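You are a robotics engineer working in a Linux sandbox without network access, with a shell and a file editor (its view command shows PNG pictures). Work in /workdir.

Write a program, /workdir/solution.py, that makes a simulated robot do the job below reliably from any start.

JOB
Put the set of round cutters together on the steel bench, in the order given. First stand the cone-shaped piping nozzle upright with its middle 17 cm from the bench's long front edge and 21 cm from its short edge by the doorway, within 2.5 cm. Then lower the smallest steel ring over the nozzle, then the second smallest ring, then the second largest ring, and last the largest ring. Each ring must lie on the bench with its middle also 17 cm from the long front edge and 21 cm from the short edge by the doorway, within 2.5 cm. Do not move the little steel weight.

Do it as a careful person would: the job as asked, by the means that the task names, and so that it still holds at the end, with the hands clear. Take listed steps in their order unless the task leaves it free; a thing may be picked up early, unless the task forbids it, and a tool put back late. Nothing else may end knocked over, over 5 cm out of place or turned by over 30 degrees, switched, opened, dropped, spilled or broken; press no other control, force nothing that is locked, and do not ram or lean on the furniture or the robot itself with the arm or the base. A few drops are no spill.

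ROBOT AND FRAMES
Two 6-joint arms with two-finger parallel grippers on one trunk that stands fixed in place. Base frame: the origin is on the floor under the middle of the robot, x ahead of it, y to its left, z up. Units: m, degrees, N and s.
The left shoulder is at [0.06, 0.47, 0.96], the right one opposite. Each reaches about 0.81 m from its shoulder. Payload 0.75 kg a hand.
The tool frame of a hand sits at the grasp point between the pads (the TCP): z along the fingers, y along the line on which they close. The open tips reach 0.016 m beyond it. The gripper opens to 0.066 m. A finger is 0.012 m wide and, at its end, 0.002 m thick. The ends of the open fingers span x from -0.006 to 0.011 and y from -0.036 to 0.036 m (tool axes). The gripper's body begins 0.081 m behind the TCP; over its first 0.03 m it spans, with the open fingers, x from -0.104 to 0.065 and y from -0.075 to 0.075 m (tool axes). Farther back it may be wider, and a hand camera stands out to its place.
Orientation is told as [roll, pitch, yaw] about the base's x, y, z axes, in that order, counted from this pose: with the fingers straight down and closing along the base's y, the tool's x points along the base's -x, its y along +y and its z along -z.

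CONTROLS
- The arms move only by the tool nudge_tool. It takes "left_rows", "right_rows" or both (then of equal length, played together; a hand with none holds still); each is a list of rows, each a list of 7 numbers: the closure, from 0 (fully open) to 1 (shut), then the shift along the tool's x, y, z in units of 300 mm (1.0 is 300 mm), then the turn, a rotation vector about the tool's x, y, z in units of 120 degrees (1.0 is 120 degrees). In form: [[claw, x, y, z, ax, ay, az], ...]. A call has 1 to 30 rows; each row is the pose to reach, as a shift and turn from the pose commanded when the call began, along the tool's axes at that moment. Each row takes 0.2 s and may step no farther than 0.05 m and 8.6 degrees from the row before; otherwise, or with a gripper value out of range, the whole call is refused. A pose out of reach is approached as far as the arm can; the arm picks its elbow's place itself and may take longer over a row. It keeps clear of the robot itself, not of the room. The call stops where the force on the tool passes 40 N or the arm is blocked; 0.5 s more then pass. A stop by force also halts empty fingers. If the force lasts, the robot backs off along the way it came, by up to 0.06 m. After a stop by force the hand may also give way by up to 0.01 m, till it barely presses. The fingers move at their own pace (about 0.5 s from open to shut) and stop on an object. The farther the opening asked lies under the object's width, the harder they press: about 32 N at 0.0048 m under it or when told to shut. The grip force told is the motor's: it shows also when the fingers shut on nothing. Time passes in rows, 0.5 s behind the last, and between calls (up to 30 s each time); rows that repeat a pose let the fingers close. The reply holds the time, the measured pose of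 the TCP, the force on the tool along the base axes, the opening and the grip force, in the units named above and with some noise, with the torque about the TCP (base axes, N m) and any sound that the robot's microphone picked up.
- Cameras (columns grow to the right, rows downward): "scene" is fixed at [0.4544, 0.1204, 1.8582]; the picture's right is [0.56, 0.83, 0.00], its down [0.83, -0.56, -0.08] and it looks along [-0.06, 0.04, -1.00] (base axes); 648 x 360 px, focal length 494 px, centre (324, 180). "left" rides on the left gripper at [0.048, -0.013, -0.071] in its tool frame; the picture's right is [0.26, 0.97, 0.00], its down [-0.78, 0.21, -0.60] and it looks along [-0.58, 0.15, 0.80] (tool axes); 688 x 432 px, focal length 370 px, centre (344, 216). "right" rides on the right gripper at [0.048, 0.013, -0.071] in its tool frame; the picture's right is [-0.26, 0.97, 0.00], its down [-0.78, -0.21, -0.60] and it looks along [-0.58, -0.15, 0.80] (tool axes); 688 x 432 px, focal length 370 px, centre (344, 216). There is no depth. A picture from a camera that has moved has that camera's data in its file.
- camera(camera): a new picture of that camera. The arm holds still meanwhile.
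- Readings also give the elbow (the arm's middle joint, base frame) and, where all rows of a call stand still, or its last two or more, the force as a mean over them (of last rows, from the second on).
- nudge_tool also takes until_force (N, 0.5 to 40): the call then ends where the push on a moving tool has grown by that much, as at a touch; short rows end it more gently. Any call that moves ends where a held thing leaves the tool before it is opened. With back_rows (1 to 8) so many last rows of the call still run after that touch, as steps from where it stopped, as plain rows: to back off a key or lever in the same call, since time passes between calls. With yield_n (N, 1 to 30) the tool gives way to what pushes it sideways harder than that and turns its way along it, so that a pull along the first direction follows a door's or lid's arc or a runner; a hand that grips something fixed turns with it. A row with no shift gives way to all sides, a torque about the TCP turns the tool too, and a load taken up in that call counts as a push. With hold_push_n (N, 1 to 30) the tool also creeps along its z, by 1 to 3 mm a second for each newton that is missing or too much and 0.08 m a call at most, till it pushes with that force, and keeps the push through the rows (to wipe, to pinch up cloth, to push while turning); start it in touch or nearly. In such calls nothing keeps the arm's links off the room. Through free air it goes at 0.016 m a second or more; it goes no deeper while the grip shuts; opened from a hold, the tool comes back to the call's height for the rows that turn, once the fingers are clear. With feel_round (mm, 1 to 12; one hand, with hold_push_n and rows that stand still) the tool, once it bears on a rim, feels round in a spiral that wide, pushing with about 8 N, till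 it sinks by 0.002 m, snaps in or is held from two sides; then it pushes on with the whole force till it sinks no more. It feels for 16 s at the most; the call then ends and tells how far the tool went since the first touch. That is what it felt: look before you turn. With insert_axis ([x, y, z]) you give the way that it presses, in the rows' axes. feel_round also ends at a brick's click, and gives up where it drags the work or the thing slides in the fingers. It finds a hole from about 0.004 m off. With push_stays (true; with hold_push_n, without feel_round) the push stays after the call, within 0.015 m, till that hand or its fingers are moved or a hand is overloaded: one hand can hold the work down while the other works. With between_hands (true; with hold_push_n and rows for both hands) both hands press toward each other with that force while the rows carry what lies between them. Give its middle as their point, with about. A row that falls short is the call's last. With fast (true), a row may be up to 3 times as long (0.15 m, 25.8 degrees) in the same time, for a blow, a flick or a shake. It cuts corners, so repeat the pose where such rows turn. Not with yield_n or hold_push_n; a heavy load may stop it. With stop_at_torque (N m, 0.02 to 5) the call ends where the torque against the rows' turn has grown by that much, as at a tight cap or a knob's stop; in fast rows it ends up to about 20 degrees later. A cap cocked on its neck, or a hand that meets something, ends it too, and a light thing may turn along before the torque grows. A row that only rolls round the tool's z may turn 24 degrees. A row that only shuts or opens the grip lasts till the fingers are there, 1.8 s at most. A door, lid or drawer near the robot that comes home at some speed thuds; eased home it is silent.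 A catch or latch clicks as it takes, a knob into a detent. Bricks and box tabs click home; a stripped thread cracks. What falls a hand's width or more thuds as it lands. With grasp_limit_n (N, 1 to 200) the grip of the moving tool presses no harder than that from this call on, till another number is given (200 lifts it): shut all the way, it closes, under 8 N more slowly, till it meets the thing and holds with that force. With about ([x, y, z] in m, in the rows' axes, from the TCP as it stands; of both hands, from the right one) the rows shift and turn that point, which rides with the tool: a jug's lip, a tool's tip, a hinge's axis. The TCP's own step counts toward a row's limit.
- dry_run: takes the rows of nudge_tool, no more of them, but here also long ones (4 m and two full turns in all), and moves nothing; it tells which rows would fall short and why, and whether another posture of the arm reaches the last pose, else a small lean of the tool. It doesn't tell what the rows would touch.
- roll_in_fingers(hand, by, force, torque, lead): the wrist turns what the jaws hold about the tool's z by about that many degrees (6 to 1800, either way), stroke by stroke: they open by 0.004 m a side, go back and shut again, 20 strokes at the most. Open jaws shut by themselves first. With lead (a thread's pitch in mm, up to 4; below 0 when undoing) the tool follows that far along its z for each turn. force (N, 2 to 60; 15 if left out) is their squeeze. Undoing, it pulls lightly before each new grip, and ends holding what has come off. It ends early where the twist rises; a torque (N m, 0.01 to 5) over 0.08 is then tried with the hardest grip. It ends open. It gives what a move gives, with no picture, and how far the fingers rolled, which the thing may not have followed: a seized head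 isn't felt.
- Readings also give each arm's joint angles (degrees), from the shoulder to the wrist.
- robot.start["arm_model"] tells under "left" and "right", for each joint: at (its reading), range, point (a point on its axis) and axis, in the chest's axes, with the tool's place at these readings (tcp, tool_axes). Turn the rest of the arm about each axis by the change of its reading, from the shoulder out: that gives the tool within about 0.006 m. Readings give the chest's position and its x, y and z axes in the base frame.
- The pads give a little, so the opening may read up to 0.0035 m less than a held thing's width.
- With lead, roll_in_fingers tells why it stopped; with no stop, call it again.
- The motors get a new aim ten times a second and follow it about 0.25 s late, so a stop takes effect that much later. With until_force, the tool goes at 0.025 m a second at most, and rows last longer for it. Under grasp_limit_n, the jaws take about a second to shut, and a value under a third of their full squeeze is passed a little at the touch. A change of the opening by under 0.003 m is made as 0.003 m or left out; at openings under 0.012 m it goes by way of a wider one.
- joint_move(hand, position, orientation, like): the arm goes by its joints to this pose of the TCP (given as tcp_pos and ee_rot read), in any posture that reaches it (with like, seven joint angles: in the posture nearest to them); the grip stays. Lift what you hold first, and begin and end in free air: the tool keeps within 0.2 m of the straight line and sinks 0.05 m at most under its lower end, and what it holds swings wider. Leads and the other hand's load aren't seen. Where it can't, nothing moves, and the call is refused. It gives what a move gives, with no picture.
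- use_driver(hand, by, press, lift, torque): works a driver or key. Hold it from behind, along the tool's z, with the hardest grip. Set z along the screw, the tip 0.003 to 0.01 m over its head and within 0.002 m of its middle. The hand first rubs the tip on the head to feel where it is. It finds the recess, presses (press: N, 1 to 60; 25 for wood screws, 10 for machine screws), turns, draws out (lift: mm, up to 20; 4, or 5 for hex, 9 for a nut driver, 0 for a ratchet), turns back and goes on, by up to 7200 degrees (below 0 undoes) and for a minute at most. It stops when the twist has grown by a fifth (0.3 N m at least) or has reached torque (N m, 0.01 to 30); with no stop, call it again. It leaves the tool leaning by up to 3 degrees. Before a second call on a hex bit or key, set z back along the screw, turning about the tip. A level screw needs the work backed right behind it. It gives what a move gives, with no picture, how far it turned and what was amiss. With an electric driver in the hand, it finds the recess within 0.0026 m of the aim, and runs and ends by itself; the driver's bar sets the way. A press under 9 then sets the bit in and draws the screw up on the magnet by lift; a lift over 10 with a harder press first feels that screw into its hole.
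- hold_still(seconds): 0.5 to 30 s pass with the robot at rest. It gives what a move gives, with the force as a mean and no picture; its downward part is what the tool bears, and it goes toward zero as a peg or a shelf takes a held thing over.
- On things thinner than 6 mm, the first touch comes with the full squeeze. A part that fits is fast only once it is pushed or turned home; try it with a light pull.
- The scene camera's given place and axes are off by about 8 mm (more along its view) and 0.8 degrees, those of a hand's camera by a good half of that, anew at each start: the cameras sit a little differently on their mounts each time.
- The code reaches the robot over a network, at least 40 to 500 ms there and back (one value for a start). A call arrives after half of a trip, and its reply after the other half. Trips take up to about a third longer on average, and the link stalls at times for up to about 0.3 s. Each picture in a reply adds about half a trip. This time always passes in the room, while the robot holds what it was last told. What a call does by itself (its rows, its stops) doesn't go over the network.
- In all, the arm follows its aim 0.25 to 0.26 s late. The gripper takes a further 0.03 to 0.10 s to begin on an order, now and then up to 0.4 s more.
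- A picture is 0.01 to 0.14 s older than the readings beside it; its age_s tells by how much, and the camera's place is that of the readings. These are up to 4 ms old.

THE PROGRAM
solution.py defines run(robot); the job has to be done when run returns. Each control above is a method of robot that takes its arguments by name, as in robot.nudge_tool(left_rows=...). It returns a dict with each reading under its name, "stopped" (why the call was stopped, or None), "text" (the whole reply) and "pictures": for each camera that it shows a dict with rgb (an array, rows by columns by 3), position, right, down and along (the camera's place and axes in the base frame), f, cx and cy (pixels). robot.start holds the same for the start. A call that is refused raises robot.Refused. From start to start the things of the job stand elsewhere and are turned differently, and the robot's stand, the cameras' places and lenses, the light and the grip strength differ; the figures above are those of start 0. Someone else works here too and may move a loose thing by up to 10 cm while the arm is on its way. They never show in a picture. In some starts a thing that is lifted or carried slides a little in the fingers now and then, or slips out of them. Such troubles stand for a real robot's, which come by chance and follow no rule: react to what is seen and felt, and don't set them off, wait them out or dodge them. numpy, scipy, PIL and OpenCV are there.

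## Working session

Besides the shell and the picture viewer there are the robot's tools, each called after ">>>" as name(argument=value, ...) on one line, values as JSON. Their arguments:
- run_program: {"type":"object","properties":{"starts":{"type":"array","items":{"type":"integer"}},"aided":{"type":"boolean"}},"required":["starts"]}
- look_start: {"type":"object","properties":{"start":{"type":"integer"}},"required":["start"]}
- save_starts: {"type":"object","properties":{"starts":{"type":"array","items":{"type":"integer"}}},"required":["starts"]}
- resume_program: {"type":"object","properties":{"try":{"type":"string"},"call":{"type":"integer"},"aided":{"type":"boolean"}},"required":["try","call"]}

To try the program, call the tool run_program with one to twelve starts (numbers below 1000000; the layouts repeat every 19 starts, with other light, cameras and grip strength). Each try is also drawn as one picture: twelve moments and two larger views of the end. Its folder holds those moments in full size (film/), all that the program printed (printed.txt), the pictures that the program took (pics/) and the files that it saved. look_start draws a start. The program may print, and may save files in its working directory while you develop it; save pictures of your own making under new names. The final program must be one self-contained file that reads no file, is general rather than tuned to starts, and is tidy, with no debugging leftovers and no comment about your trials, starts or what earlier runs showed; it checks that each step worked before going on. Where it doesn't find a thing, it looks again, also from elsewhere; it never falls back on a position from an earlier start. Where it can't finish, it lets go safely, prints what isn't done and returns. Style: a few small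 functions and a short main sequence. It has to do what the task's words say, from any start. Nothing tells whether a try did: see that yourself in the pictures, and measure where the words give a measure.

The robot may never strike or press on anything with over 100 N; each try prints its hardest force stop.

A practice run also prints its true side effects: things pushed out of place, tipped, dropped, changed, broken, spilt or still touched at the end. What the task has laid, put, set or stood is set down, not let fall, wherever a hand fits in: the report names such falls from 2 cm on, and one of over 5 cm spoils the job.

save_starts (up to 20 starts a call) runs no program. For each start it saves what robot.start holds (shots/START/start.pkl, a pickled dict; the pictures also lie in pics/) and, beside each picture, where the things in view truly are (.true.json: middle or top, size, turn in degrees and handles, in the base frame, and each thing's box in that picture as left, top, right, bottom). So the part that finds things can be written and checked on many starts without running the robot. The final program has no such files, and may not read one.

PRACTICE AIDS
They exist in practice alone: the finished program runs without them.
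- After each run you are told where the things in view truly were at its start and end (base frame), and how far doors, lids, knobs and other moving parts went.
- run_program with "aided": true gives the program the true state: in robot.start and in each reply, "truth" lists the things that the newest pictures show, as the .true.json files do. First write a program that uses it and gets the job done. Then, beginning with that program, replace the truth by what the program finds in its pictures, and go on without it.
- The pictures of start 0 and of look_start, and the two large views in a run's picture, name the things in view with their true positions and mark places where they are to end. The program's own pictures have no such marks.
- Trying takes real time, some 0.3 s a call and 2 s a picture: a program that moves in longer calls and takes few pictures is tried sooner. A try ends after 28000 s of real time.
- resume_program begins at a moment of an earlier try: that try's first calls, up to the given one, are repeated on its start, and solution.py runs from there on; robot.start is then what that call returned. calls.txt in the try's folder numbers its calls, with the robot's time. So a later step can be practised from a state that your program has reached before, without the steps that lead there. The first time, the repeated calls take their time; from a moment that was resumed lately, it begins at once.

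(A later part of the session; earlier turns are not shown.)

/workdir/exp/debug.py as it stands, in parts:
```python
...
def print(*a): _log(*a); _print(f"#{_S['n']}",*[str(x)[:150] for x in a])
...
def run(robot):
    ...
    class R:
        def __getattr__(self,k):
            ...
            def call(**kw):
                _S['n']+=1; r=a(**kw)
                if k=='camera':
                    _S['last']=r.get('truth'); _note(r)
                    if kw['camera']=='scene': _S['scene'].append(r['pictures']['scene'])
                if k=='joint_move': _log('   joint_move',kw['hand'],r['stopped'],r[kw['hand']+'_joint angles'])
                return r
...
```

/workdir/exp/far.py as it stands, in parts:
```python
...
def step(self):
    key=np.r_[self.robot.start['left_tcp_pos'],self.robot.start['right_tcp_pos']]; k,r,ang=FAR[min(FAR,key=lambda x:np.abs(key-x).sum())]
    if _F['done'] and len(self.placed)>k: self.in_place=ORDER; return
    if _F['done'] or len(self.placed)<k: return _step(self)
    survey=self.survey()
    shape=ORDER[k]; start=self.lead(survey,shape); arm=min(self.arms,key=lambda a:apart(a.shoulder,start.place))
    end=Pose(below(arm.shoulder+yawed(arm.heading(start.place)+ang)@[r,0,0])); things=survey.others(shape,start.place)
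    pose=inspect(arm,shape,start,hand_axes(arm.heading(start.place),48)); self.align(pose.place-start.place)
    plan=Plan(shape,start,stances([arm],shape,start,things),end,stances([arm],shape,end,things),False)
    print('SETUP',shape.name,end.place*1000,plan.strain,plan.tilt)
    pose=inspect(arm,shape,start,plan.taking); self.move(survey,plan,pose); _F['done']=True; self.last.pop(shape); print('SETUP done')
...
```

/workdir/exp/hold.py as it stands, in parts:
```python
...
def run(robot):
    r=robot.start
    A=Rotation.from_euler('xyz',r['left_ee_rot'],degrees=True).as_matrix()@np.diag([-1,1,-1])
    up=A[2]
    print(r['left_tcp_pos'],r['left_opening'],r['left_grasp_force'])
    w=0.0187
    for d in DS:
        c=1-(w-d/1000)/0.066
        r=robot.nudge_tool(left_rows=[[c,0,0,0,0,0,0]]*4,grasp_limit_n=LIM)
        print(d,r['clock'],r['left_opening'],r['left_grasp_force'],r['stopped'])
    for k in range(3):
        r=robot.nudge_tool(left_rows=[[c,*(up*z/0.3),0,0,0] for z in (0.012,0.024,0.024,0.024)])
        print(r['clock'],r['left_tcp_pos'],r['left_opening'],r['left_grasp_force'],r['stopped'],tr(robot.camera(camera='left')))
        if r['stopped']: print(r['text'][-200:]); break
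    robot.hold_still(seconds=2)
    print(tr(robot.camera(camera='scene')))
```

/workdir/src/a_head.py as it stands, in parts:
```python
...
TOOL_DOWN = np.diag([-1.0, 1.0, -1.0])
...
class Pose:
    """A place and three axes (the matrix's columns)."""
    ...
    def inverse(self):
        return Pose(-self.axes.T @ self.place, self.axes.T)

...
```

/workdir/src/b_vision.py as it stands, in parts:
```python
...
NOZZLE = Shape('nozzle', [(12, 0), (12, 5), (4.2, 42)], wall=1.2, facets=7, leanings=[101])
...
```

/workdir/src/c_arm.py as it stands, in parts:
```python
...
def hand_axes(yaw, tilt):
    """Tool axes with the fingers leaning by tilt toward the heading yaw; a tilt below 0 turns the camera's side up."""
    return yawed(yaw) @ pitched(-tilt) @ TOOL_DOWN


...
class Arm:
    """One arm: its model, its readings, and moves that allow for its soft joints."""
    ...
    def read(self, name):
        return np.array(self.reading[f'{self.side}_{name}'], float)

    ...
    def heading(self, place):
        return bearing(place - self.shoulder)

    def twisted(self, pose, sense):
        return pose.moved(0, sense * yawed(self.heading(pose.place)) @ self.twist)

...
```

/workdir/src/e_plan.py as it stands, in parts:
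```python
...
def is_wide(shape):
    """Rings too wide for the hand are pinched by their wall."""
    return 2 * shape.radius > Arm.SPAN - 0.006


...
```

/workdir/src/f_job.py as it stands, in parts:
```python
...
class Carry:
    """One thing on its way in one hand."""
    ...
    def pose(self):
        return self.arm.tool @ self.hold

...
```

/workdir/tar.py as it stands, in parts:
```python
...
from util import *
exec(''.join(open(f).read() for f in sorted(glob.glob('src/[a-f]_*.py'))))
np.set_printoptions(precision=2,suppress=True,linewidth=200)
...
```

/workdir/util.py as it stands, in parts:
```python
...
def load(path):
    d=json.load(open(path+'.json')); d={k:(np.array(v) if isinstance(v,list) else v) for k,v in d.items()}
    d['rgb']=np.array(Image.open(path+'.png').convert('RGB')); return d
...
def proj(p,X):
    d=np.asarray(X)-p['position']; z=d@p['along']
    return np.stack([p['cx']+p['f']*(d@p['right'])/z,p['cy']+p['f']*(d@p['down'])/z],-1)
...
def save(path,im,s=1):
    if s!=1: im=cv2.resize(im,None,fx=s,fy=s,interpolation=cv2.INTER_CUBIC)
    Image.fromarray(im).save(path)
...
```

```bash
cd /workdir; export OMP_NUM_THREADS=1 OPENBLAS_NUM_THREADS=1; cat > replay.py <<'E'
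# usage: replay.py RUN [max pictures] [srcdir]: the program's decisions on the pictures of a recorded try
import sys,glob,os
from util import *
import util
RUN=sys.argv[1]; MAXP=int(sys.argv[2]) if len(sys.argv)>2 else 999; SRC=sys.argv[3] if len(sys.argv)>3 else 'src'
exec(''.join(open(f).read() for f in sorted(glob.glob(SRC+'/[a-f]_*.py'))))
ST=util.start(int(RUN.split('start')[1])); PICS=[f[:-4] for f in sorted(glob.glob(f'/workdir/runs/{RUN}/pics/*.png'))][3:][:MAXP]
def cam(p): return Pose(p['position'],Rotation.from_matrix(np.array([p[k] for k in('right','down','along')],float).T).as_matrix())
class End(Exception): pass
def put(arm,pose=None,opening=None):
    r=arm.reading=dict(arm.reading)
    if pose is not None:
        r[arm.side+'_tcp_pos']=pose.place; r[arm.side+'_ee_rot']=Rotation.from_matrix(pose.axes@TOOL_DOWN).as_euler('xyz',degrees=True); arm.aim=pose
    if opening is not None: r[arm.side+'_opening']=opening
def nextpic(name):
    if not PICS: raise End
    f=PICS.pop(0); print('  [',os.path.basename(f),']')
    if not f.endswith(name): print('DIVERGES: wanted',name); raise End
    return util.load(f)
def _mv(self,*poses,**k): put(self,self.twisted(poses[-1],-1))
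def _grip(self,opening,**k):
    s=sys._getframe(1).f_locals.get('shape'); put(self,opening=opening or (0.001 if is_wide(s) else 0.018 if s is NOZZLE else 2*s.radius-.002))
def _park(self):
    place=self.shoulder*[1,.96,1]+[.18,0,.13]; put(self,Pose(place,hand_axes(self.heading(place),0)))
_lk=Arm.look
def _look0(self):
    p=self.robot.pic=nextpic(self.side); t0=Pose(ST[self.side+'_tcp_pos'],Rotation.from_euler('xyz',ST[self.side+'_ee_rot'],degrees=True).as_matrix()@TOOL_DOWN)
    put(self,cam(p)@cam(ST['pictures'][self.side]).inverse()@t0); return _lk(self)
Arm.move,Arm.grip,Arm.park,Arm.look=_mv,_grip,_park,_look0
Carry.touch_down=lambda self:None
exec(open('/workdir/exp/debug.py').read())
class Rb:
    start=ST; pic=None
    class Refused(Exception): pass
    def camera(s,camera): return dict(pictures={camera:nextpic('scene') if camera=='scene' else s.pic})
out=f'/workdir/runs/rep_{RUN}'; os.makedirs(out,exist_ok=True); os.chdir(out)
_R=Rb()
_i=Arm.__init__
def _init(self,robot,side): _i(self,robot,side); self.robot=_R
Arm.__init__=_init
_print=lambda *a,**k: __builtins__.print(*a,**k) if k else None
try: run(_R)
except End: pass
E
(python replay.py 042_start90 16 > /tmp/r90.txt 2>&1 & python replay.py 042_start93 24 > /tmp/r93.txt 2>&1; wait); cat /tmp/r90.txt /tmp/r93.txt | tail; grep -v "^ #" runs/rep_042_start90/log.txt | cut -c1-200; echo; grep -v "^ #" runs/rep_042_start93/log.txt | cut -c1-200
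```

```text
  [ 003_scene ]
SURVEY goal [501.  -36.3] nest off [0. 0.] {'64': [410, -118], '54': [428, -24], '74': [322, -76], '44': [650, -132]} [[680, 90], [736, -50]] new [] t 16 call 1
PLAN nozzle l +50/0 s5.4 ASIDE
    [680.  90. 900.] [566.  26.] offset [0. 0. 0.] twist [0. 0. 0.]
  [ 006_left ]
   pic0 nozzle sup 0.67 share 1.00 d [15.4 12.5 -4.8] [ 0.9  1.7 22. ] lean 2 inspect
   pic0 nozzle sup 0.68 share 1.00 d [-0.1  0.2 -0. ] [0.4 0.4 0.6] lean 2 is_false_nozzle
   pic0 weight sup 0.34 share 1.00 d [-0.   0.3 -0.5] [-0.1  0.3  0. ] lean 0 is_false_nozzle
   pic0 44 mm ring sup 0.44 share 1.00 d [-21.1 -39.5  43.2] [ 1.5 -0.7 -0. ] lean 2 is_false_nozzle
   pic0 54 mm ring sup 0.38 share 1.00 d [  4.8 -18.7  46.7] [ 1.2 -2.4  0. ] lean 3 is_false_nozzle
   pic0 64 mm ring sup 0.38 share 1.00 d [  9.5 -16.5  46.6] [ 0.8 -1.5  0. ] lean 2 is_false_nozzle
   pic0 74 mm ring sup 0.42 share 1.00 d [ -2.5 -37.2  41.9] [ 1.9  0.7 -0. ] lean 2 is_false_nozzle
  [ 011_left ]
   pic1 nozzle sup 0.63 share 1.00 d [-3.2  0.5 -1. ] [ 0.6  0.2 -0.6] lean 1 <lambda>
   pic1 nozzle sup 0.61 share 1.00 d [ 4.1 -3.2 -5.4] [ 1.1  0.8 -1.2] lean 1 <lambda>
   pic1 nozzle sup 0.63 share 1.00 d [-3.2  0.5 -1. ] [ 0.6  0.2 -0.6] lean 1 sight_again
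  [ 017_left ]
   pic2 nozzle sup 0.76 share 0.89 d [-1.5  1.2  1.2] [-0.6 -1.1  0.6] lean 1 check
   pic2 nozzle sup 0.76 share 0.89 d [-1.5  1.2  1.3] [-0.6 -1.3  0.6] lean 1 check
  [ 030_scene ]
SURVEY goal [501.  -36.3] nest off [0. 0.] {'64': [410, -118], '74': [322, -76], '54': [428, -24], '44': [650, -132]} [[570, 24], [736, -50]] new [[568, 28]] t 32 call 2
PLAN nozzle r +55/0 s7.6
    [570.  24. 900.] [501.  -36.3] offset [18.1 11.7 -1.4] twist [0. 0. 0.]
  [ 033_right ]
   pic3 nozzle sup 0.61 share 0.71 d [-18.4  16.9 -22.7] [-4.8 -2.7 27.3] lean 6 inspect
   pic3 nozzle sup 0.64 share 0.70 d [ 0.1  0.2 -0.3] [-0.7  0.3 -0.9] lean 6 is_false_nozzle
   pic3 weight sup 0.30 share 0.86 d [ 5.   7.4 10.9] [ 0.3 -0.   0. ] lean 0 is_false_nozzle
   pic3 44 mm ring sup 0.63 share 0.94 d [ 1.3 10.7 46.1] [-3.6 -2.2 -0. ] lean 4 is_false_nozzle
   pic3 54 mm ring sup 0.57 share 0.95 d [14.2 42.9 39. ] [-6.5  0.4 -0. ] lean 7 is_false_nozzle
   pic3 64 mm ring sup 0.52 share 0.84 d [ 0.8 30.6 42. ] [-6.7  2.3  0. ] lean 7 is_false_nozzle
   pic3 74 mm ring sup 0.52 share 0.81 d [-6.5 27.  42.2] [-7.9  0.5  0. ] lean 8 is_false_nozzle
Trouble: the cameras differ on the place of the nozzle; looking again
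  [ 036_scene ]
SURVEY goal [501.  -36.3] nest off [0. 0.] {'64': [410, -118], '74': [322, -76], '54': [428, -24], '44': [650, -132]} [[570, 24], [736, -50]] new [[566, 26]] t 41 call 3
PLAN nozzle l +35/0 s2.8
    [570.  24. 900.] [501.  -36.3] offset [ -6.8  35.5 -18.6] twist [ 0.5 -1.9  0. ]
  [ 039_left ]
   pic4 nozzle sup 0.63 share 1.00 d [ 21.5 -26.7  18.6] [  0.8   0.4 -31.5] lean 1 inspect
   pic4 nozzle sup 0.63 share 1.00 d [ 0.3 -0.3 -0.1] [ 0.1  0.2 -0.4] lean 1 is_false_nozzle
   pic4 weight sup 0.29 share 1.00 d [-0.1 -0.1 -0.7] [ 0.1  0.1 -0. ] lean 0 is_false_nozzle
   pic4 44 mm ring sup 0.41 share 1.00 d [35.3 11.3 46.6] [-2.7 -1.6 -0. ] lean 3 is_false_nozzle
   pic4 54 mm ring sup 0.42 share 1.00 d [42.9 12.4 46. ] [-0.5 -1.8  0. ] lean 2 is_false_nozzle
   pic4 64 mm ring sup 0.45 share 1.00 d [50.4 11.6 47.5] [0.5 3.4 0. ] lean 3 is_false_nozzle
   pic4 74 mm ring sup 0.38 share 1.00 d [49.  19.3 45.9] [-1.6  0.9  0. ] lean 2 is_false_nozzle
Trouble: the cameras differ on the place of the nozzle; looking again
  [ 042_scene ]
SURVEY goal [501.  -36.3] nest off [0. 0.] {'64': [410, -118], '74': [322, -76], '54': [428, -24], '44': [650, -132]} [[570, 24], [736, -50]] new [[568, 28]] t 50 call 4
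PLAN nozzle r +55/0 s6.6
    [570.  24. 900.] [501.  -36.3] offset [14.8  7.8  1.4] twist [5.5 0.2 0. ]
  [ 045_right ]
   pic5 nozzle sup 0.63 share 0.70 d [-25.   14.8 -17.6] [-2.7  1.6 25.5] lean 3 inspect
   pic5 nozzle sup 0.63 share 0.72 d [-0.3 -0.5  0.1] [-0.5  0.4  1.2] lean 4 is_false_nozzle
   pic5 weight sup 0.24 share 0.67 d [ 0.8  1.5 -0.7] [ 0.1  0.2 -0. ] lean 0 is_false_nozzle
   pic5 44 mm ring sup 0.62 share 0.90 d [ 7.  22.  46.5] [-2.6  2.5 -0. ] lean 4 is_false_nozzle
   pic5 54 mm ring sup 0.52 share 0.68 d [-26.9   5.3  48.2] [ 1.9  0.  -0. ] lean 2 is_false_nozzle
   pic5 64 mm ring sup 0.56 share 0.79 d [ 1.8 33.  44.7] [-4.8  2.9  0. ] lean 6 is_false_nozzle
   pic5 74 mm ring sup 0.32 share 0.34 d [-27.8  11.9  -6.5] [-2.6 -2.5 -0. ] lean 4 is_false_nozzle
Trouble: the cameras differ on the place of the nozzle; looking again
  [ 048_scene ]
SURVEY goal [501.  -36.3] nest off [0. 0.] {'64': [410, -118], '54': [428, -24], '74': [322, -76], '44': [650, -132]} [[570, 24], [736, -50]] new [[568, 26]] t 60 call 5
PLAN nozzle l +35/0 s3.8
    [570.  24. 900.] [501.  -36.3] offset [ -8.4  27.4 -10.8] twist [-0.1 -2.6  0. ]
  [ 051_left ]
   pic6 nozzle sup 0.65 share 1.00 d [ 23.7 -19.   12. ] [  0.4   1.4 -29.7] lean 1 inspect
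   pic6 nozzle sup 0.65 share 1.00 d [ 0.2 -0.2 -0.1] [ 0.2  0.2 -0.2] lean 2 is_false_nozzle
   pic6 weight sup 0.33 share 1.00 d [-0.3 -0.1 -0.3] [0.2 0.  0. ] lean 0 is_false_nozzle
   pic6 44 mm ring sup 0.33 share 1.00 d [ -8.9 -17.7  33.7] [5.3 1.2 0. ] lean 5 is_false_nozzle
   pic6 54 mm ring sup 0.42 share 1.00 d [34.3  9.8 48. ] [-1. -2.  0.] lean 2 is_false_nozzle
   pic6 64 mm ring sup 0.41 share 1.00 d [38.5 12.3 47.8] [-1.  -0.8  0. ] lean 1 is_false_nozzle
   pic6 74 mm ring sup 0.29 share 1.00 d [24.5 27.4 49.5] [0.3 5.  0. ] lean 5 is_false_nozzle
Trouble: the cameras differ on the place of the nozzle; looking again
  [ 053_scene ]
SURVEY goal [501.  -36.3] nest off [0. 0.] {'64': [410, -118], '74': [322, -76], '54': [428, -24], '44': [650, -132]} [[570, 24], [736, -50]] new [[568, 28]] t 68 call 6
PLAN nozzle r +55/0 s6.6
    [570.  24. 900.] [501.  -36.3] offset [16.8  7.4  4. ] twist [ 7.1 -2.4  0. ]
  [ 056_right ]
   pic7 nozzle sup 0.61 share 0.92 d [-18.6  22.4 -11.5] [-0.5  0.3 26. ] lean 1 inspect
   pic7 nozzle sup 0.61 share 0.92 d [ 0.1  0.1 -0. ] [ 0.  -0.1 -0.1] lean 1 is_false_nozzle
   pic7 weight sup 0.36 share 1.00 d [ 4.5 11.  11.6] [-1.9  0.3  0. ] lean 2 is_false_nozzle
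   pic7 44 mm ring sup 0.28 share 0.88 d [-19.7  -1.2  17.3] [-2.2 -3.  -0. ] lean 4 is_false_nozzle
   pic7 54 mm ring sup 0.30 share 0.82 d [-21.    5.2  15.2] [-4.2 -2.1  0. ] lean 5 is_false_nozzle
   pic7 64 mm ring sup 0.47 share 0.76 d [-11.7   1.4  52.7] [ 0.9 -1.2 -0. ] lean 1 is_false_nozzle
   pic7 74 mm ring sup 0.46 share 0.72 d [-14.4   6.   52. ] [-0.3  0.2 -0. ] lean 0 is_false_nozzle
Trouble: the cameras differ on the place of the nozzle; looking again
  [ 058_scene ]
SURVEY goal [501.  -36.3] nest off [0. 0.] {'64': [410, -118], '74': [322, -76], '54': [428, -24], '44': [650, -132]} [[570, 24], [736, -50]] new [[566, 28]] t 78 call 7
PLAN nozzle l +40/0 s4.6
    [570.  24. 900.] [501.  -36.3] offset [-1.5 30.7 -6.4] twist [ 0.2 -4.   0. ]
  [ 061_left ]
   pic8 nozzle sup 0.62 share 1.00 d [ 18.3 -24.2   9.8] [ 0.3  0.2 19.5] lean 0 inspect
   pic8 nozzle sup 0.62 share 1.00 d [ 0.2 -0.1 -0.1] [ 0.  -0.1  0.4] lean 0 is_false_nozzle
   pic8 weight sup 0.27 share 1.00 d [-0.5 -0.1 -0.1] [-0.2  0.2 -0. ] lean 0 is_false_nozzle
   pic8 44 mm ring sup 0.38 share 0.74 d [-26.6 -40.3  31.9] [ 1.4  0.7 -0. ] lean 2 is_false_nozzle
   pic8 54 mm ring sup 0.39 share 0.61 d [-31.8 -41.3  32. ] [2.7 0.5 0. ] lean 3 is_false_nozzle
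   pic8 64 mm ring sup 0.39 share 0.58 d [-30.9 -49.4  30.6] [ 3.4 -0.1 -0. ] lean 3 is_false_nozzle
   pic8 74 mm ring sup 0.38 share 0.48 d [-41.1 -45.2  31.7] [ 4.1  0.3 -0. ] lean 4 is_false_nozzle
Trouble: the cameras differ on the place of the nozzle; looking again
real 81 pics 9

  [ 003_scene ]
SURVEY goal [527.5 125.1] nest off [0. 0.] {'54': [412, 130], '44': [640, 254], '64': [472, 54], '74': [382, 26]} [[510, 248], [658, 332]] new [] t 13 call 1
PLAN nozzle l +20/0 s0.4
    [510. 248. 900.] [527.5 125.1] offset [0. 0. 0.] twist [0. 0. 0.]
  [ 006_left ]
   pic0 nozzle sup 0.44 share 1.00 d [44.9 26.1 10.9] [  1.2   2.7 -18.7] lean 3 inspect
   pic0 nozzle sup 0.61 share 1.00 d [69.3 21.4 13.3] [11.8  0.4  8. ] lean 106 seek
   pic0 nozzle sup 0.61 share 1.00 d [-0.4  0.   0.2] [ 0.7 -0.3 -0.2] lean 106 is_false_nozzle
   pic0 weight sup 0.51 share 1.00 d [-5.  -0.9  3.4] [ 1.8 -0.3 -0. ] lean 2 is_false_nozzle
   pic0 44 mm ring sup 0.85 share 1.00 d [ 41.6   2.1 -26.5] [0.5 3.1 0. ] lean 3 is_false_nozzle
   pic0 54 mm ring sup 0.56 share 1.00 d [ 48.6  -3.5 -30.7] [-1.3  7.2 -0. ] lean 7 is_false_nozzle
   pic0 64 mm ring sup 0.43 share 0.79 d [ 43.1  15.  -25.3] [ 5.4  7.8 -0. ] lean 10 is_false_nozzle
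   pic0 74 mm ring sup 0.42 share 0.68 d [ 37.3  21.3 -21. ] [ 5.7  9.3 -0. ] lean 11 is_false_nozzle
PLAN nozzle l +115/0 s7.5 ASIDE lean 106>106
    [561.5 279.7 915.8] [590.5 290.4] offset [0.  0.  9.8] twist [0. 0. 0.]
  [ 009_left ]
   pic1 nozzle sup 0.56 share 1.00 d [ 7.2  2.  25.6] [-4.5 -6.7  0.6] lean 99 inspect
   pic1 nozzle sup 0.67 share 1.00 d [49.8 -9.   7.6] [-2.6 17.   0.4] lean 118 seek
   pic1 nozzle sup 0.67 share 1.00 d [52.1 -0.6  3.2] [-11.5  14.6 -26.4] lean 118 seek
   pic1 nozzle sup 0.66 share 1.00 d [42.2 -7.4  8.9] [ 8.9 12.9 26.8] lean 116 seek
   pic1 nozzle sup 0.69 share 1.00 d [56.1 -0.8  2.9] [11.2 12.6  4.2] lean 117 seek
   pic1 nozzle sup 0.69 share 1.00 d [ 0.1 -0.1  0. ] [ 0.6 -0.1 -0.1] lean 117 is_false_nozzle
   pic1 weight sup 0.55 share 1.00 d [ -2.2 -10.9  -6.9] [ 0.5 -0.9 -0. ] lean 1 is_false_nozzle
   pic1 44 mm ring sup 0.80 share 1.00 d [-15.3  -3.6 -10.2] [0.3 3.6 0. ] lean 4 is_false_nozzle
   pic1 54 mm ring sup 0.65 share 1.00 d [ 19.1 -11.2 -45.9] [ 0.3  4.2 -0. ] lean 4 is_false_nozzle
   pic1 64 mm ring sup 0.38 share 1.00 d [  2.7 -14.9 -32.9] [ 0.9 11.7 -0. ] lean 12 is_false_nozzle
   pic1 74 mm ring sup 0.24 share 1.00 d [  8.9 -12.2 -17.6] [-0.1 -0.9  0. ] lean 1 is_false_nozzle
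  [ 014_left ]
   pic2 nozzle sup 0.48 share 1.00 d [31.8 -6.5 14.6] [10.5 -3.2 -5.3] lean 107 inspect
   pic2 nozzle sup 0.47 share 1.00 d [ 0.2 -0.  -0.1] [ 0.4 -0.1 -0.2] lean 107 is_false_nozzle
   pic2 weight sup 0.41 share 1.00 d [-5.   0.7  1.5] [-0.7  0.   0. ] lean 1 is_false_nozzle
   pic2 44 mm ring sup 0.71 share 1.00 d [ 11.7   4.8 -29.5] [0.4 3.6 0. ] lean 4 is_false_nozzle
   pic2 54 mm ring sup 0.39 share 1.00 d [ 38.7   2.  -28.5] [-2.8  4.9 -0. ] lean 6 is_false_nozzle
   pic2 64 mm ring sup 0.30 share 1.00 d [ 9.8 -0.1 -6.8] [4.  1.2 0. ] lean 4 is_false_nozzle
   pic2 74 mm ring sup 0.27 share 1.00 d [ 23.8  -3.5 -25.1] [ 2.6  1.5 -0. ] lean 3 is_false_nozzle
PLAN nozzle l +145/0 s9.3 ASIDE lean 107>107
    [593.3 273.2 916.2] [472.5 -14.2] offset [ 0.   0.  23.9] twist [0. 0. 0.]
  [ 021_scene ]
DIVERGES: wanted left
real 42 pics 3
```

```bash
cd /workdir; export OMP_NUM_THREADS=1 OPENBLAS_NUM_THREADS=1; (timeout 560 python replay.py 042_start85 > /tmp/r85.txt 2>&1 & timeout 560 python replay.py 042_start91 > /tmp/r91.txt 2>&1; wait); tail -3 /tmp/r85.txt /tmp/r91.txt; grep -v "^ #\|is_false" runs/rep_042_start85/log.txt | cut -c1-170 | tail -70; echo; grep -v "^ #\|is_false" runs/rep_042_start91/log.txt | cut -c1-170 | tail -40
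```

```text
      foot [-0.1 -0.8 23.2] askew 2.0 
   pic31 Nest54 sup 0.77 share 0.73 d [ 0.   0.  -0.5] [ 0. -0.  0.] lean 0 follow_nest
      foot [-0.1 -0.8 23.7] askew 2.0 
  [ 178_right ]
   pic32 64 mm ring sup 0.65 share 0.36 d [ 0.1  0.1 -0. ] [ 0.3 -0.2 -0. ] lean 2 check
   pic32 64 mm ring sup 0.65 share 0.36 d [ 0.1  0.1 -0. ] [ 0.3 -0.2 -0. ] lean 2 check
   pic32 Nest54+44+no sup 0.57 share 0.85 d [ 0.   0.3 -0.2] [-0.1 -0.   0. ] lean 0 follow_nest
      foot [-0.2 -0.5  8.5] askew 2.1 
   pic32 Nest54 sup 0.67 share 0.67 d [ 0.1 -0.  -1. ] [ 0. -0.  0.] lean 0 follow_nest
      foot [-0.3 -0.5  9.4] askew 2.1 
  [ 184_right ]
   pic33 64 mm ring sup 0.67 share 0.26 d [ 0.3 -0.4  0.2] [-0.8 -0.8 -0. ] lean 0 thread
THREAD 64 True [  0.4   0.3 -15.7]
  [ 190_right ]
   pic34 Nest64 sup 0.75 share 1.00 d [ 1.8  0.3 -0.8] [-0.2  0.3 -0. ] lean 0 seek_at_nest
  [ 192_scene ]
SURVEY goal [ 412.2 -200.8] nest off [ 3.8 -1.2] {'74': [234, -150]} [[652, -150]] new [[450, -170]] t 85 call 6
PLAN 74 mm  r -10/-1 s0.1
    [ 234. -150.  900.] [ 416. -202.] offset [ -2.9 -25.    2.7] twist [-1.9 -1.2  0. ]
  [ 194_right ]
   pic35 74 mm ring sup 0.68 share 1.00 d [-0.2 -0.7  1.2] [0.3 0.1 0. ] lean 0 inspect
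  [ 196_right ]
   pic36 Nest64 sup 0.73 share 1.00 d [  7.3   6.  -11.9] [-0.2 -0.4  0. ] lean 1 read_nest
   pic36 Nest54 sup 0.65 share 0.78 d [-1.5 -0.9  0. ] [-0. -0. -0.] lean 1 read_nest
   pic36 Nest44 sup 0.54 share 0.85 d [-0.6  1.8  0.3] [-0.  0. -0.] lean 1 read_nest
   pic36 nozzle sup 0.63 share 0.97 d [-2.2 -0.7  0.1] [-0.1  0.1 20.2] lean 0 read_nest
  [ 201_right ]
   pic37 74 mm ring sup 0.65 share 0.47 d [-0.1  1.7  0.5] [ 0.7  0.7 -0. ] lean 1 sight_again
  [ 206_right ]
   pic38 74 mm ring sup 0.72 share 0.30 d [ 1.8 -1.2  0.6] [-0.6 -0.1  0. ] lean 0 check
   pic38 74 mm ring sup 0.73 share 0.30 d [ 1.8 -1.2  0.6] [-0.6 -0.1  0. ] lean 0 check
  [ 208_right ]
   pic39 74 mm ring sup 0.68 share 0.30 d [-0.1  0.3 -0.5] [ 0.5  0.1 -0. ] lean 1 check
   pic39 74 mm ring sup 0.68 share 0.30 d [-0.1  0.3 -0.5] [ 0.5  0.1 -0. ] lean 1 check
   pic39 Nest64+54+44+no sup 0.53 share 0.84 d [-2.4  0.7  9.7] [-0.6 -2.   0. ] lean 3 follow_nest
      foot [-2.5 -3.1 23.9] askew 3.4 
   pic39 Nest64 sup 0.66 share 0.70 d [ 0.1 -0.  -0.4] [-0.  0. -0.] lean 3 follow_nest
      foot [-2.7 -3.1 24.3] askew 3.4 
  [ 212_right ]
   pic40 74 mm ring sup 0.59 share 0.30 d [-0.1  0.7 -1. ] [ 0.6 -1.2 -0. ] lean 1 check
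   pic40 74 mm ring sup 0.65 share 0.35 d [ 0.5  5.6 -8.2] [-3.3  1.4  0.1] lean 3 check
   pic40 Nest64+54+44+no sup 0.50 share 0.63 d [-1.   0.5  2.3] [2.1 2.3 0.1] lean 1 follow_nest
      foot [-1.6  5.6 -2.7] askew 4.5 
   pic40 Nest64 sup 0.55 share 0.25 d [0.1 0.9 0. ] [-0.  0.  0.] lean 1 follow_nest
      foot [-1.8  4.8 -2.8] askew 4.5 
  [ 219_right ]
   pic41 74 mm ring sup 0.63 share 0.23 d [ 0.8 -1.   0.9] [-3.8 -5.   0.4] lean 7 thread
THREAD 74 True [ -1.9   4.3 -29.2]
  [ 224_right ]
   pic42 Nest74 sup 0.72 share 1.00 d [-4.3  2.2 -1.3] [-0.2  0.3  0. ] lean 0 seek_at_nest
   pic42 74 mm ring sup 0.74 share 1.00 d [ 3.2  3.9 -0.5] [  2.6 -15.5  -0. ] lean 16 seek_at_nest
   pic42 74 mm ring sup 0.70 share 1.00 d [ 0.8 -1.5 -6.6] [ -5.6 -18.6   2.6] lean 9 seek_at_nest
   pic42 74 mm ring sup 0.62 share 1.00 d [ 1.2  1.2 -8.2] [ 5.5 -8.1 -0.3] lean 15 seek_at_nest
   pic42 74 mm ring sup 0.68 share 1.00 d [ 1.8  1.9 -7.4] [  7.1 -20.4   6.5] lean 17 seek_at_nest
   pic42 74 mm ring sup 0.73 share 1.00 d [ 1.5  3.6 -5.5] [ 16.  -17.9   8.4] lean 21 seek_at_nest
   pic42 74 mm ring sup 0.67 share 1.00 d [-1.7  1.5 -7.4] [ 6.1 -3.7  2.9] lean 23 seek_at_nest
   pic42 74 mm ring sup 0.77 share 1.00 d [-5.2  3.9 -5.6] [14.6  5.6  4.6] lean 17 seek_at_nest
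   pic42 74 mm ring sup 0.76 share 1.00 d [-1.2  1.5 -3.2] [ 4.6 -3.7  2.2] lean 29 seek_at_nest
   pic42 74 mm ring sup 0.76 share 1.00 d [-0.4 -0.8 -3.5] [-4.2 -6.  -3.1] lean 29 seek_at_nest
   pic42 74 mm ring sup 0.72 share 1.00 d [-0.8  0.5 -6.4] [ 1.3 -7.8 -2.9] lean 31 seek_at_nest
   pic42 74 mm ring sup 0.75 share 1.00 d [-3.4 -3.4 -5.6] [-16.3  -5.8  -2.7] lean 11 seek_at_nest
   pic42 74 mm ring sup 0.64 share 1.00 d [ 0.6  0.4 -5.9] [ 1.  -3.6 -1.7] lean 24 seek_at_nest
   pic42 74 mm ring sup 0.68 share 1.00 d [ 1.1 -1.1 -9.1] [ -3.9 -15.5  -2. ] lean 11 seek_at_nest
  [ 227_scene ]
SURVEY goal [ 412.2 -200.8] nest off [-0.2  2.8] {} [[652, -150]] new [[458, -186]] t 104 call 7
PLAN 74 mm  r -15/-1 s5.6 ASIDE lean 17>0
    [ 416.3 -201.3  910. ] [ 296. -184.] offset [  4.4 -20.2  -8. ] twist [-2.2 -1.   0. ]
  [ 229_right ]
   pic43 74 mm ring sup 0.76 share 1.00 d [  3.7   2.8 -10.6] [-0.8 -0.5 -0.3] lean 17 inspect
real 125 pics 44

   pic20 Nest44 sup 0.84 share 1.00 d [-0.4 -0.5  0.5] [0. 0. 0.] lean 0 read_nest
   pic20 nozzle sup 0.68 share 1.00 d [-1.4 -0.9 -0.2] [ 0.  -0.  -6.4] lean 0 read_nest
  [ 127_left ]
   pic21 64 mm ring sup 0.73 share 0.63 d [ 0.5  0.2 -0.6] [ 0.  -0.3 -0. ] lean 0 sight_again
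  [ 132_left ]
   pic22 64 mm ring sup 0.53 share 0.43 d [-4.1  1.2 -1.9] [ 0.7 -1.2  0. ] lean 2 check
   pic22 64 mm ring sup 0.53 share 0.43 d [-4.1  1.1 -1.9] [ 0.7 -1.2  0. ] lean 2 check
  [ 135_left ]
   pic23 64 mm ring sup 0.78 share 0.43 d [0.1 0.1 0.1] [-0.1 -0.2 -0. ] lean 2 check
   pic23 64 mm ring sup 0.79 share 0.43 d [0.1 0.1 0.1] [-0.1 -0.2 -0. ] lean 2 check
   pic23 Nest54+44+no sup 0.85 share 0.41 d [-0.  -0.2  1.9] [ 0.6 -0.1  0. ] lean 0 follow_nest
      foot [ 0.2  1.  27.3] askew 1.5 
   pic23 Nest54 sup 0.97 share 0.46 d [-0.  -0.1 -0.1] [-0. -0. -0.] lean 0 follow_nest
      foot [ 0.2  1.1 27.4] askew 1.5 
  [ 139_left ]
   pic24 64 mm ring sup 0.69 share 0.42 d [-0.1 -0.7  0.7] [-2.3 -1.2 -0. ] lean 2 check
   pic24 64 mm ring sup 0.67 share 0.42 d [ 0.1 -0.8  0.6] [-2.7 -1.6 -0.1] lean 2 check
   pic24 Nest54+44+no sup 0.82 share 0.45 d [-0.1 -0.5 -0.4] [ 0.1 -0.   0. ] lean 1 follow_nest
      foot [1.1 0.6 9.7] askew 1.7 
   pic24 Nest54 sup 0.89 share 0.46 d [-0.1 -0.1 -0.2] [-0.  0. -0.] lean 1 follow_nest
      foot [1.2 0.7 9.9] askew 1.7 
  [ 147_left ]
   pic25 64 mm ring sup 0.77 share 0.25 d [-1.  -1.  -0.9] [-1.8  3.6 -0.1] lean 3 thread
THREAD 64 True [  0.1  -1.8 -19.2]
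  [ 152_left ]
   pic26 Nest64 sup 0.89 share 1.00 d [-0.   2.7  0.3] [0. 0. 0.] lean 0 seek_at_nest
  [ 156_scene ]
SURVEY goal [468.1 257.3] nest off [-0.1  4.7] {'74': [514, 100]} [[504, 494]] new [] t 62 call 5
PLAN 74 mm  l -25/1 s1.0
    [514. 100. 900.] [468. 262.] offset [9.7 6.  3.6] twist [0.7 1.7 0. ]
  [ 160_left ]
   pic27 74 mm ring sup 0.86 share 1.00 d [-2.2 -2.8 -0. ] [ 0.4  0.6 -0. ] lean 1 inspect
  [ 162_left ]
   pic28 Nest64 sup 0.83 share 1.00 d [ -1.9  -1.4 -14. ] [ 0.2 -0.  -0. ] lean 0 read_nest
  [ 166_left ]
   pic29 Nest64 sup 0.00 share 0.00 d [0. 0. 0.] [0. 0. 0.] lean 0 read_nest
Trouble: the 64 mm ring is not in its place
  [ 172_left ]
DIVERGES: wanted scene
real 66 pics 30tail: option used in invalid context -- 3
```

```bash
cd /workdir; export OMP_NUM_THREADS=1 OPENBLAS_NUM_THREADS=1; grep -h "offset\|^PLAN\|read_nest" runs/rep_042_start91/log.txt | cut -c1-150; echo;  grep -h "offset\|^PLAN\|read_nest" runs/rep_042_start85/log.txt | cut -c1-150; python vw.py rep_042_start91 28 28r; cp pics/a.png pics/b.png;  python vw.py rep_042_start85 36 36r 39 40; python - <<'E'
from util import *
a=np.array(Image.open('pics/b.png')); b=np.array(Image.open('pics/a.png')); save('pics/a.png',np.vstack([a,b]))
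E
```

```text
PLAN nozzle l +0/0 s0.0
    [400. 458. 900.] [468.1 257.3] offset [0. 0. 0.] twist [0. 0. 0.]
PLAN 44 mm  l -15/0 s0.5
    [576. 420. 900.] [468. 258.] offset [ 8.6  6.  -1.1] twist [1.1 0.2 0. ]
 #2 l read_nest z112 err [0. 0. 0.] 0.0 F [0 0 0] o66.0
   pic4 nozzle sup 0.70 share 1.00 d [-3.1 -5.2 -1.9] [ 0.1 -0.9 -8.5] lean 1 read_nest
PLAN 54 mm  l -10/0 s0.4
    [454. 166. 900.] [468. 260.] offset [7.2 3.5 0.1] twist [1.5 0.8 0. ]
 #3 l read_nest z112 err [0. 0. 0.] 0.0 F [0 0 0] o66.0
   pic12 Nest44 sup 0.74 share 1.00 d [-0.6  0.2 -0.5] [-0.4  0.3  0. ] lean 0 read_nest
   pic12 nozzle sup 0.73 share 1.00 d [-1.4 -1.2 -0. ] [-0.1 -0.1 -8. ] lean 1 read_nest
PLAN 64 mm  l -35/1 s2.2
    [574. 166. 900.] [468. 258.] offset [8.1 0.7 2.4] twist [0.9 1.3 0. ]
 #4 l read_nest z111 err [0. 0. 0.] 0.0 F [0 0 0] o66.0
   pic20 Nest54 sup 0.94 share 1.00 d [ 0.1  2.5 -1.3] [-0.3 -0.3 -0. ] lean 0 read_nest
   pic20 Nest44 sup 0.84 share 1.00 d [-0.4 -0.5  0.5] [0. 0. 0.] lean 0 read_nest
   pic20 nozzle sup 0.68 share 1.00 d [-1.4 -0.9 -0.2] [ 0.  -0.  -6.4] lean 0 read_nest
PLAN 74 mm  l -25/1 s1.0
    [514. 100. 900.] [468. 262.] offset [9.7 6.  3.6] twist [0.7 1.7 0. ]
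 #5 l read_nest z113 err [0. 0. 0.] 0.0 F [0 0 0] o66.0
   pic28 Nest64 sup 0.83 share 1.00 d [ -1.9  -1.4 -14. ] [ 0.2 -0.  -0. ] lean 0 read_nest
 #5 l read_nest z154 err [0. 0. 0.] 0.0 F [0 0 0] o66.0
   pic29 Nest64 sup 0.00 share 0.00 d [0. 0. 0.] [0. 0. 0.] lean 0 read_nest

PLAN nozzle r +20/0 s0.4
    [ 538. -136.  900.] [ 412.2 -200.8] offset [0. 0. 0.] twist [0. 0. 0.]
PLAN 44 mm  r -25/0 s1.6
    [ 598. -198.  900.] [ 416. -202.] offset [  2.3 -21.4  -8.9] twist [-1.6  0.1  0. ]
PLAN 44 mm  r -25/0 s2.5
    [ 559.3 -160.1  900. ] [ 416. -202.] offset [  2.3 -21.4  -1.3] twist [-1.9 -1.5  0. ]
PLAN 44 mm  r -20/0 s1.5
    [ 537.8 -140.5  900. ] [ 416. -202.] offset [  2.3 -21.4   0.1] twist [-2.1 -1.1  0. ]
 #2 r read_nest z110 err [0. 0. 0.] 0.0 F [ 0 -1 -1] o66.0
   pic6 nozzle sup 0.59 share 1.00 d [-4.9 -1.3 -2.3] [-0.2  0.8 19.5] lean 1 read_nest
PLAN 54 mm  r -10/0 s0.1
    [ 342. -116.  900.] [ 416. -200.] offset [ -2.6 -22.7  -1.8] twist [-1.4 -1.5  0. ]
 #3 r read_nest z112 err [0. 0. 0.] 0.0 F [ 0 -1 -1] o66.0
   pic14 Nest44 sup 0.65 share 1.00 d [ 0.3  2.6 -1.1] [0.  0.2 0. ] lean 0 read_nest
   pic14 nozzle sup 0.46 share 1.00 d [-1.2 -0.4  0. ] [-0.  -0.   1.8] lean 0 read_nest
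PLAN 54 mm  r -10/0 s0.9
    [ 340. -116.  900.] [ 416. -200.] offset [ -2.8 -23.7   2.1] twist [-1.9 -1.1  0. ]
 #4 r read_nest z112 err [0. 0. 0.] 0.0 F [ 0 -1 -1] o66.0
   pic20 Nest44 sup 0.61 share 1.00 d [-1.1  2.1 -1.4] [-0.2  0.3 -0. ] lean 0 read_nest
   pic20 nozzle sup 0.59 share 1.00 d [-0.9 -0.2 -0.1] [ 0.1  0.1 19.9] lean 0 read_nest
PLAN 64 mm  r -10/-1 s0.1
    [ 322. -218.  900.] [ 416. -198.] offset [ -3.3 -24.1   1.5] twist [-1.9 -0.7  0. ]
 #5 r read_nest z111 err [0. 0. 0.] 0.0 F [ 0 -1 -1] o66.0
   pic28 Nest54 sup 0.72 share 1.00 d [ 0.  -2.   0.2] [-0.1 -0.2  0. ] lean 0 read_nest
   pic28 Nest44 sup 0.65 share 0.90 d [0.5 0.7 0.3] [-0.  0. -0.] lean 0 read_nest
   pic28 nozzle sup 0.72 share 1.00 d [-1.1 -0.3 -0.1] [-0.1  0.  19.9] lean 0 read_nest
PLAN 74 mm  r -10/-1 s0.1
    [ 234. -150.  900.] [ 416. -202.] offset [ -2.9 -25.    2.7] twist [-1.9 -1.2  0. ]
 #6 r read_nest z113 err [0. 0. 0.] 0.0 F [ 0 -1 -1] o66.0
   pic36 Nest64 sup 0.73 share 1.00 d [  7.3   6.  -11.9] [-0.2 -0.4  0. ] lean 1 read_nest
   pic36 Nest54 sup 0.65 share 0.78 d [-1.5 -0.9  0. ] [-0. -0. -0.] lean 1 read_nest
   pic36 Nest44 sup 0.54 share 0.85 d [-0.6  1.8  0.3] [-0.  0. -0.] lean 1 read_nest
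   pic36 nozzle sup 0.63 share 0.97 d [-2.2 -0.7  0.1] [-0.1  0.1 20.2] lean 0 read_nest
PLAN 74 mm  r -15/-1 s5.6 ASIDE lean 17>0
    [ 416.3 -201.3  910. ] [ 296. -184.] offset [  4.4 -20.2  -8. ] twist [-2.2 -1.   0. ]
```

View /workdir/pics/a.png

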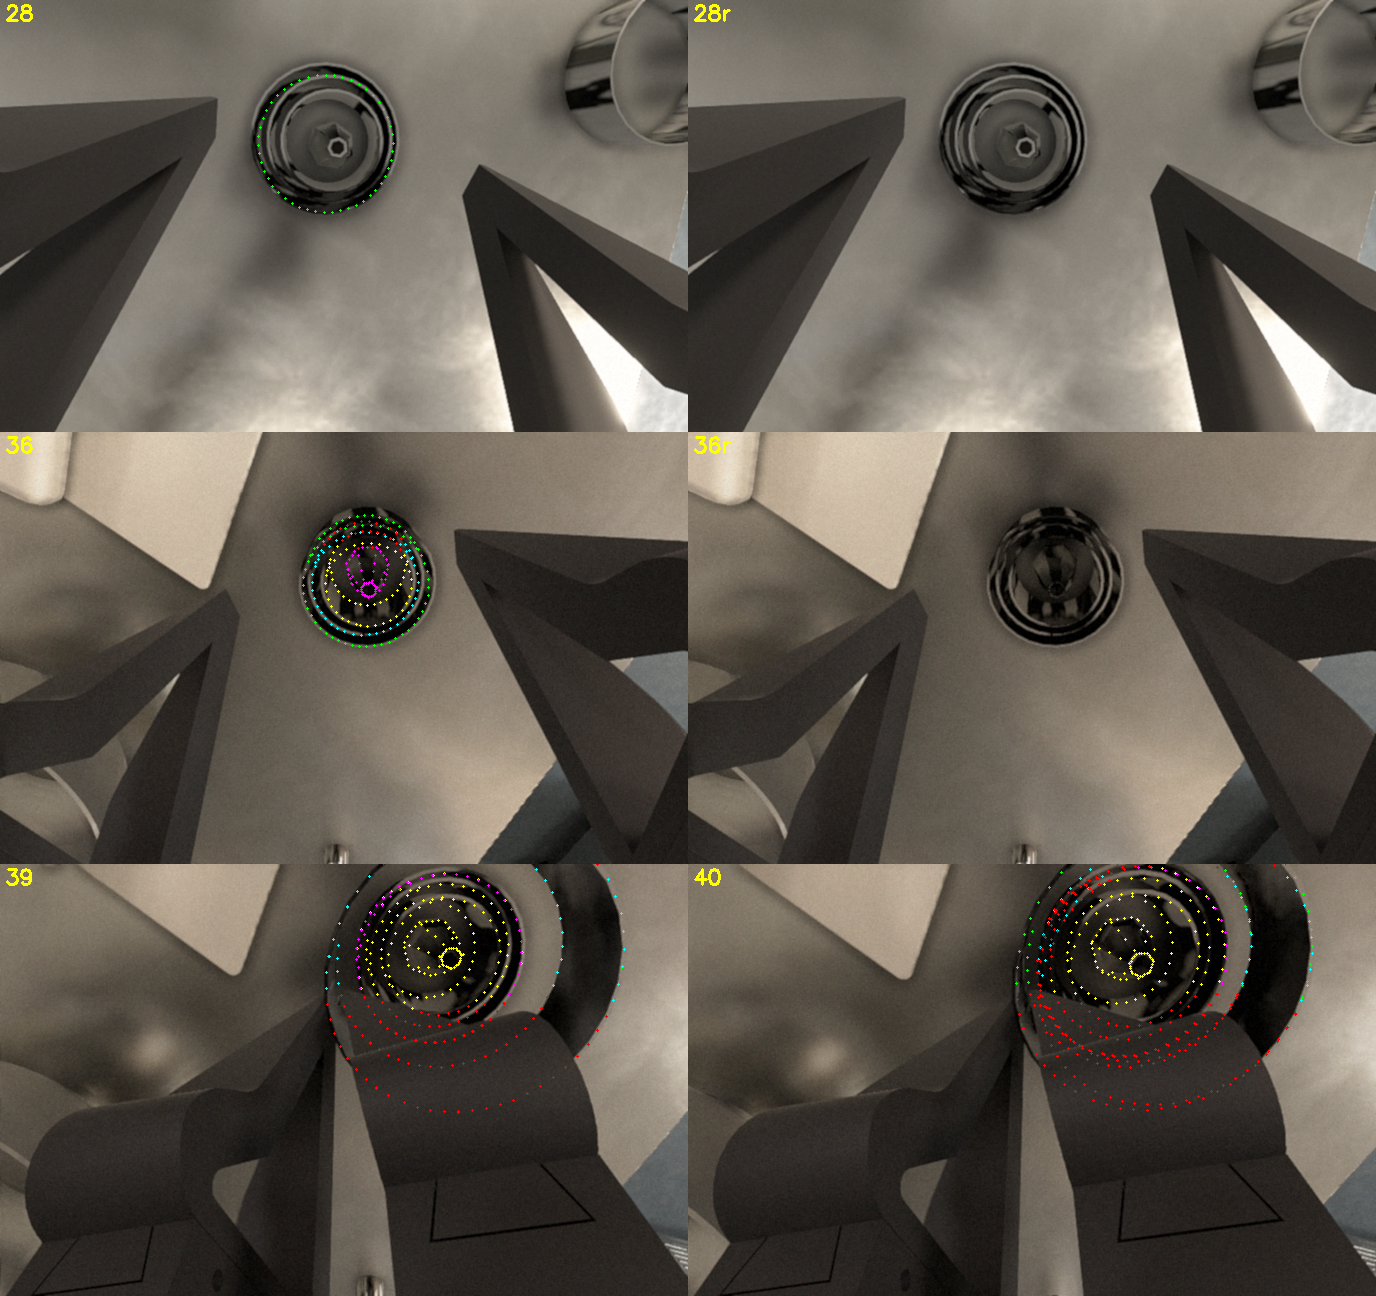

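```bash
cd /workdir; export OMP_NUM_THREADS=1 OPENBLAS_NUM_THREADS=1; ls -d runs/036_* runs/037_* runs/042_* | sed 's,runs/,,' | grep -v "042_start\(85\|90\|91\|93\)\|037_start\(71\|81\)" > /tmp/list.txt; wc -l /tmp/list.txt; cat /tmp/list.txt | sed 's/.*start//' | while read s; do [ -d shots/$s ] || echo -n "$s, "; done
```

```text
30 /tmp/list.txt
60, 61, 62, 63, 64, 65, 66, 67, 68, 69, 70, 71, 72, 73, 74, 75, 76, 77, 78, 79, 80, 82, 84, 86, 87, 88, 92, 94, 
```

>>> save_starts(starts=[60,61,62,63,64,65,66,67,68,69,70,71,72,73,74,75,76,77,78,79])

```text
shots/60: start.pkl, pics/000_scene.true.json, pics/000_right.true.json, pics/000_left.true.json
shots/61: start.pkl, pics/000_scene.true.json, pics/000_right.true.json, pics/000_left.true.json
shots/62: start.pkl, pics/000_scene.true.json, pics/000_right.true.json, pics/000_left.true.json
shots/63: start.pkl, pics/000_scene.true.json, pics/000_right.true.json, pics/000_left.true.json
shots/64: start.pkl, pics/000_scene.true.json, pics/000_right.true.json, pics/000_left.true.json
shots/65: start.pkl, pics/000_scene.true.json, pics/000_right.true.json, pics/000_left.true.json
shots/66: start.pkl, pics/000_scene.true.json, pics/000_right.true.json, pics/000_left.true.json
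shots/67: start.pkl, pics/000_scene.true.json, pics/000_right.true.json, pics/000_left.true.json
shots/68: start.pkl, pics/000_scene.true.json, pics/000_right.true.json, pics/000_left.true.json
shots/69: start.pkl, pics/000_scene.true.json, pics/000_right.true.json, pics/000_left.true.json
shots/70: start.pkl, pics/000_scene.true.json, pics/000_right.true.json, pics/000_left.true.json
shots/71: start.pkl, pics/000_scene.true.json, pics/000_right.true.json, pics/000_left.true.json
shots/72: start.pkl, pics/000_scene.true.json, pics/000_right.true.json, pics/000_left.true.json
shots/73: start.pkl, pics/000_scene.true.json, pics/000_right.true.json, pics/000_left.true.json
shots/74: start.pkl, pics/000_scene.true.json, pics/000_right.true.json, pics/000_left.true.json
shots/75: start.pkl, pics/000_scene.true.json, pics/000_right.true.json, pics/000_left.true.json
shots/76: start.pkl, pics/000_scene.true.json, pics/000_right.true.json, pics/000_left.true.json
shots/77: start.pkl, pics/000_scene.true.json, pics/000_right.true.json, pics/000_left.true.json
shots/78: start.pkl, pics/000_scene.true.json, pics/000_right.true.json, pics/000_left.true.json
shots/79: start.pkl, pics/000_scene.true.json, pics/000_right.true.json, pics/000_left.true.json
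```

>>> save_starts(starts=[80,82,84,86,87,88,92,94])

```text
shots/80: start.pkl, pics/000_scene.true.json, pics/000_right.true.json, pics/000_left.true.json
shots/82: start.pkl, pics/000_scene.true.json, pics/000_right.true.json, pics/000_left.true.json
shots/84: start.pkl, pics/000_scene.true.json, pics/000_right.true.json, pics/000_left.true.json
shots/86: start.pkl, pics/000_scene.true.json, pics/000_right.true.json, pics/000_left.true.json
shots/87: start.pkl, pics/000_scene.true.json, pics/000_right.true.json, pics/000_left.true.json
shots/88: start.pkl, pics/000_scene.true.json, pics/000_right.true.json, pics/000_left.true.json
shots/92: start.pkl, pics/000_scene.true.json, pics/000_right.true.json, pics/000_left.true.json
shots/94: start.pkl, pics/000_scene.true.json, pics/000_right.true.json, pics/000_left.true.json
```

```bash
cd /workdir; export OMP_NUM_THREADS=1 OPENBLAS_NUM_THREADS=1; ls -d runs/rep_* ; cat /tmp/list.txt | xargs -P2 -I{} sh -c '[ -f runs/rep_{}/data.pkl ] || python replay.py {} 999 old/src11 > /tmp/rep_{}.txt 2>&1'; echo finished
```

```text
runs/rep_042_start85
runs/rep_042_start90
runs/rep_042_start91
runs/rep_042_start93
Still running in the background as job /tmp/bash_jobs.1000/ab38a0682dca (pid 13417).
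```

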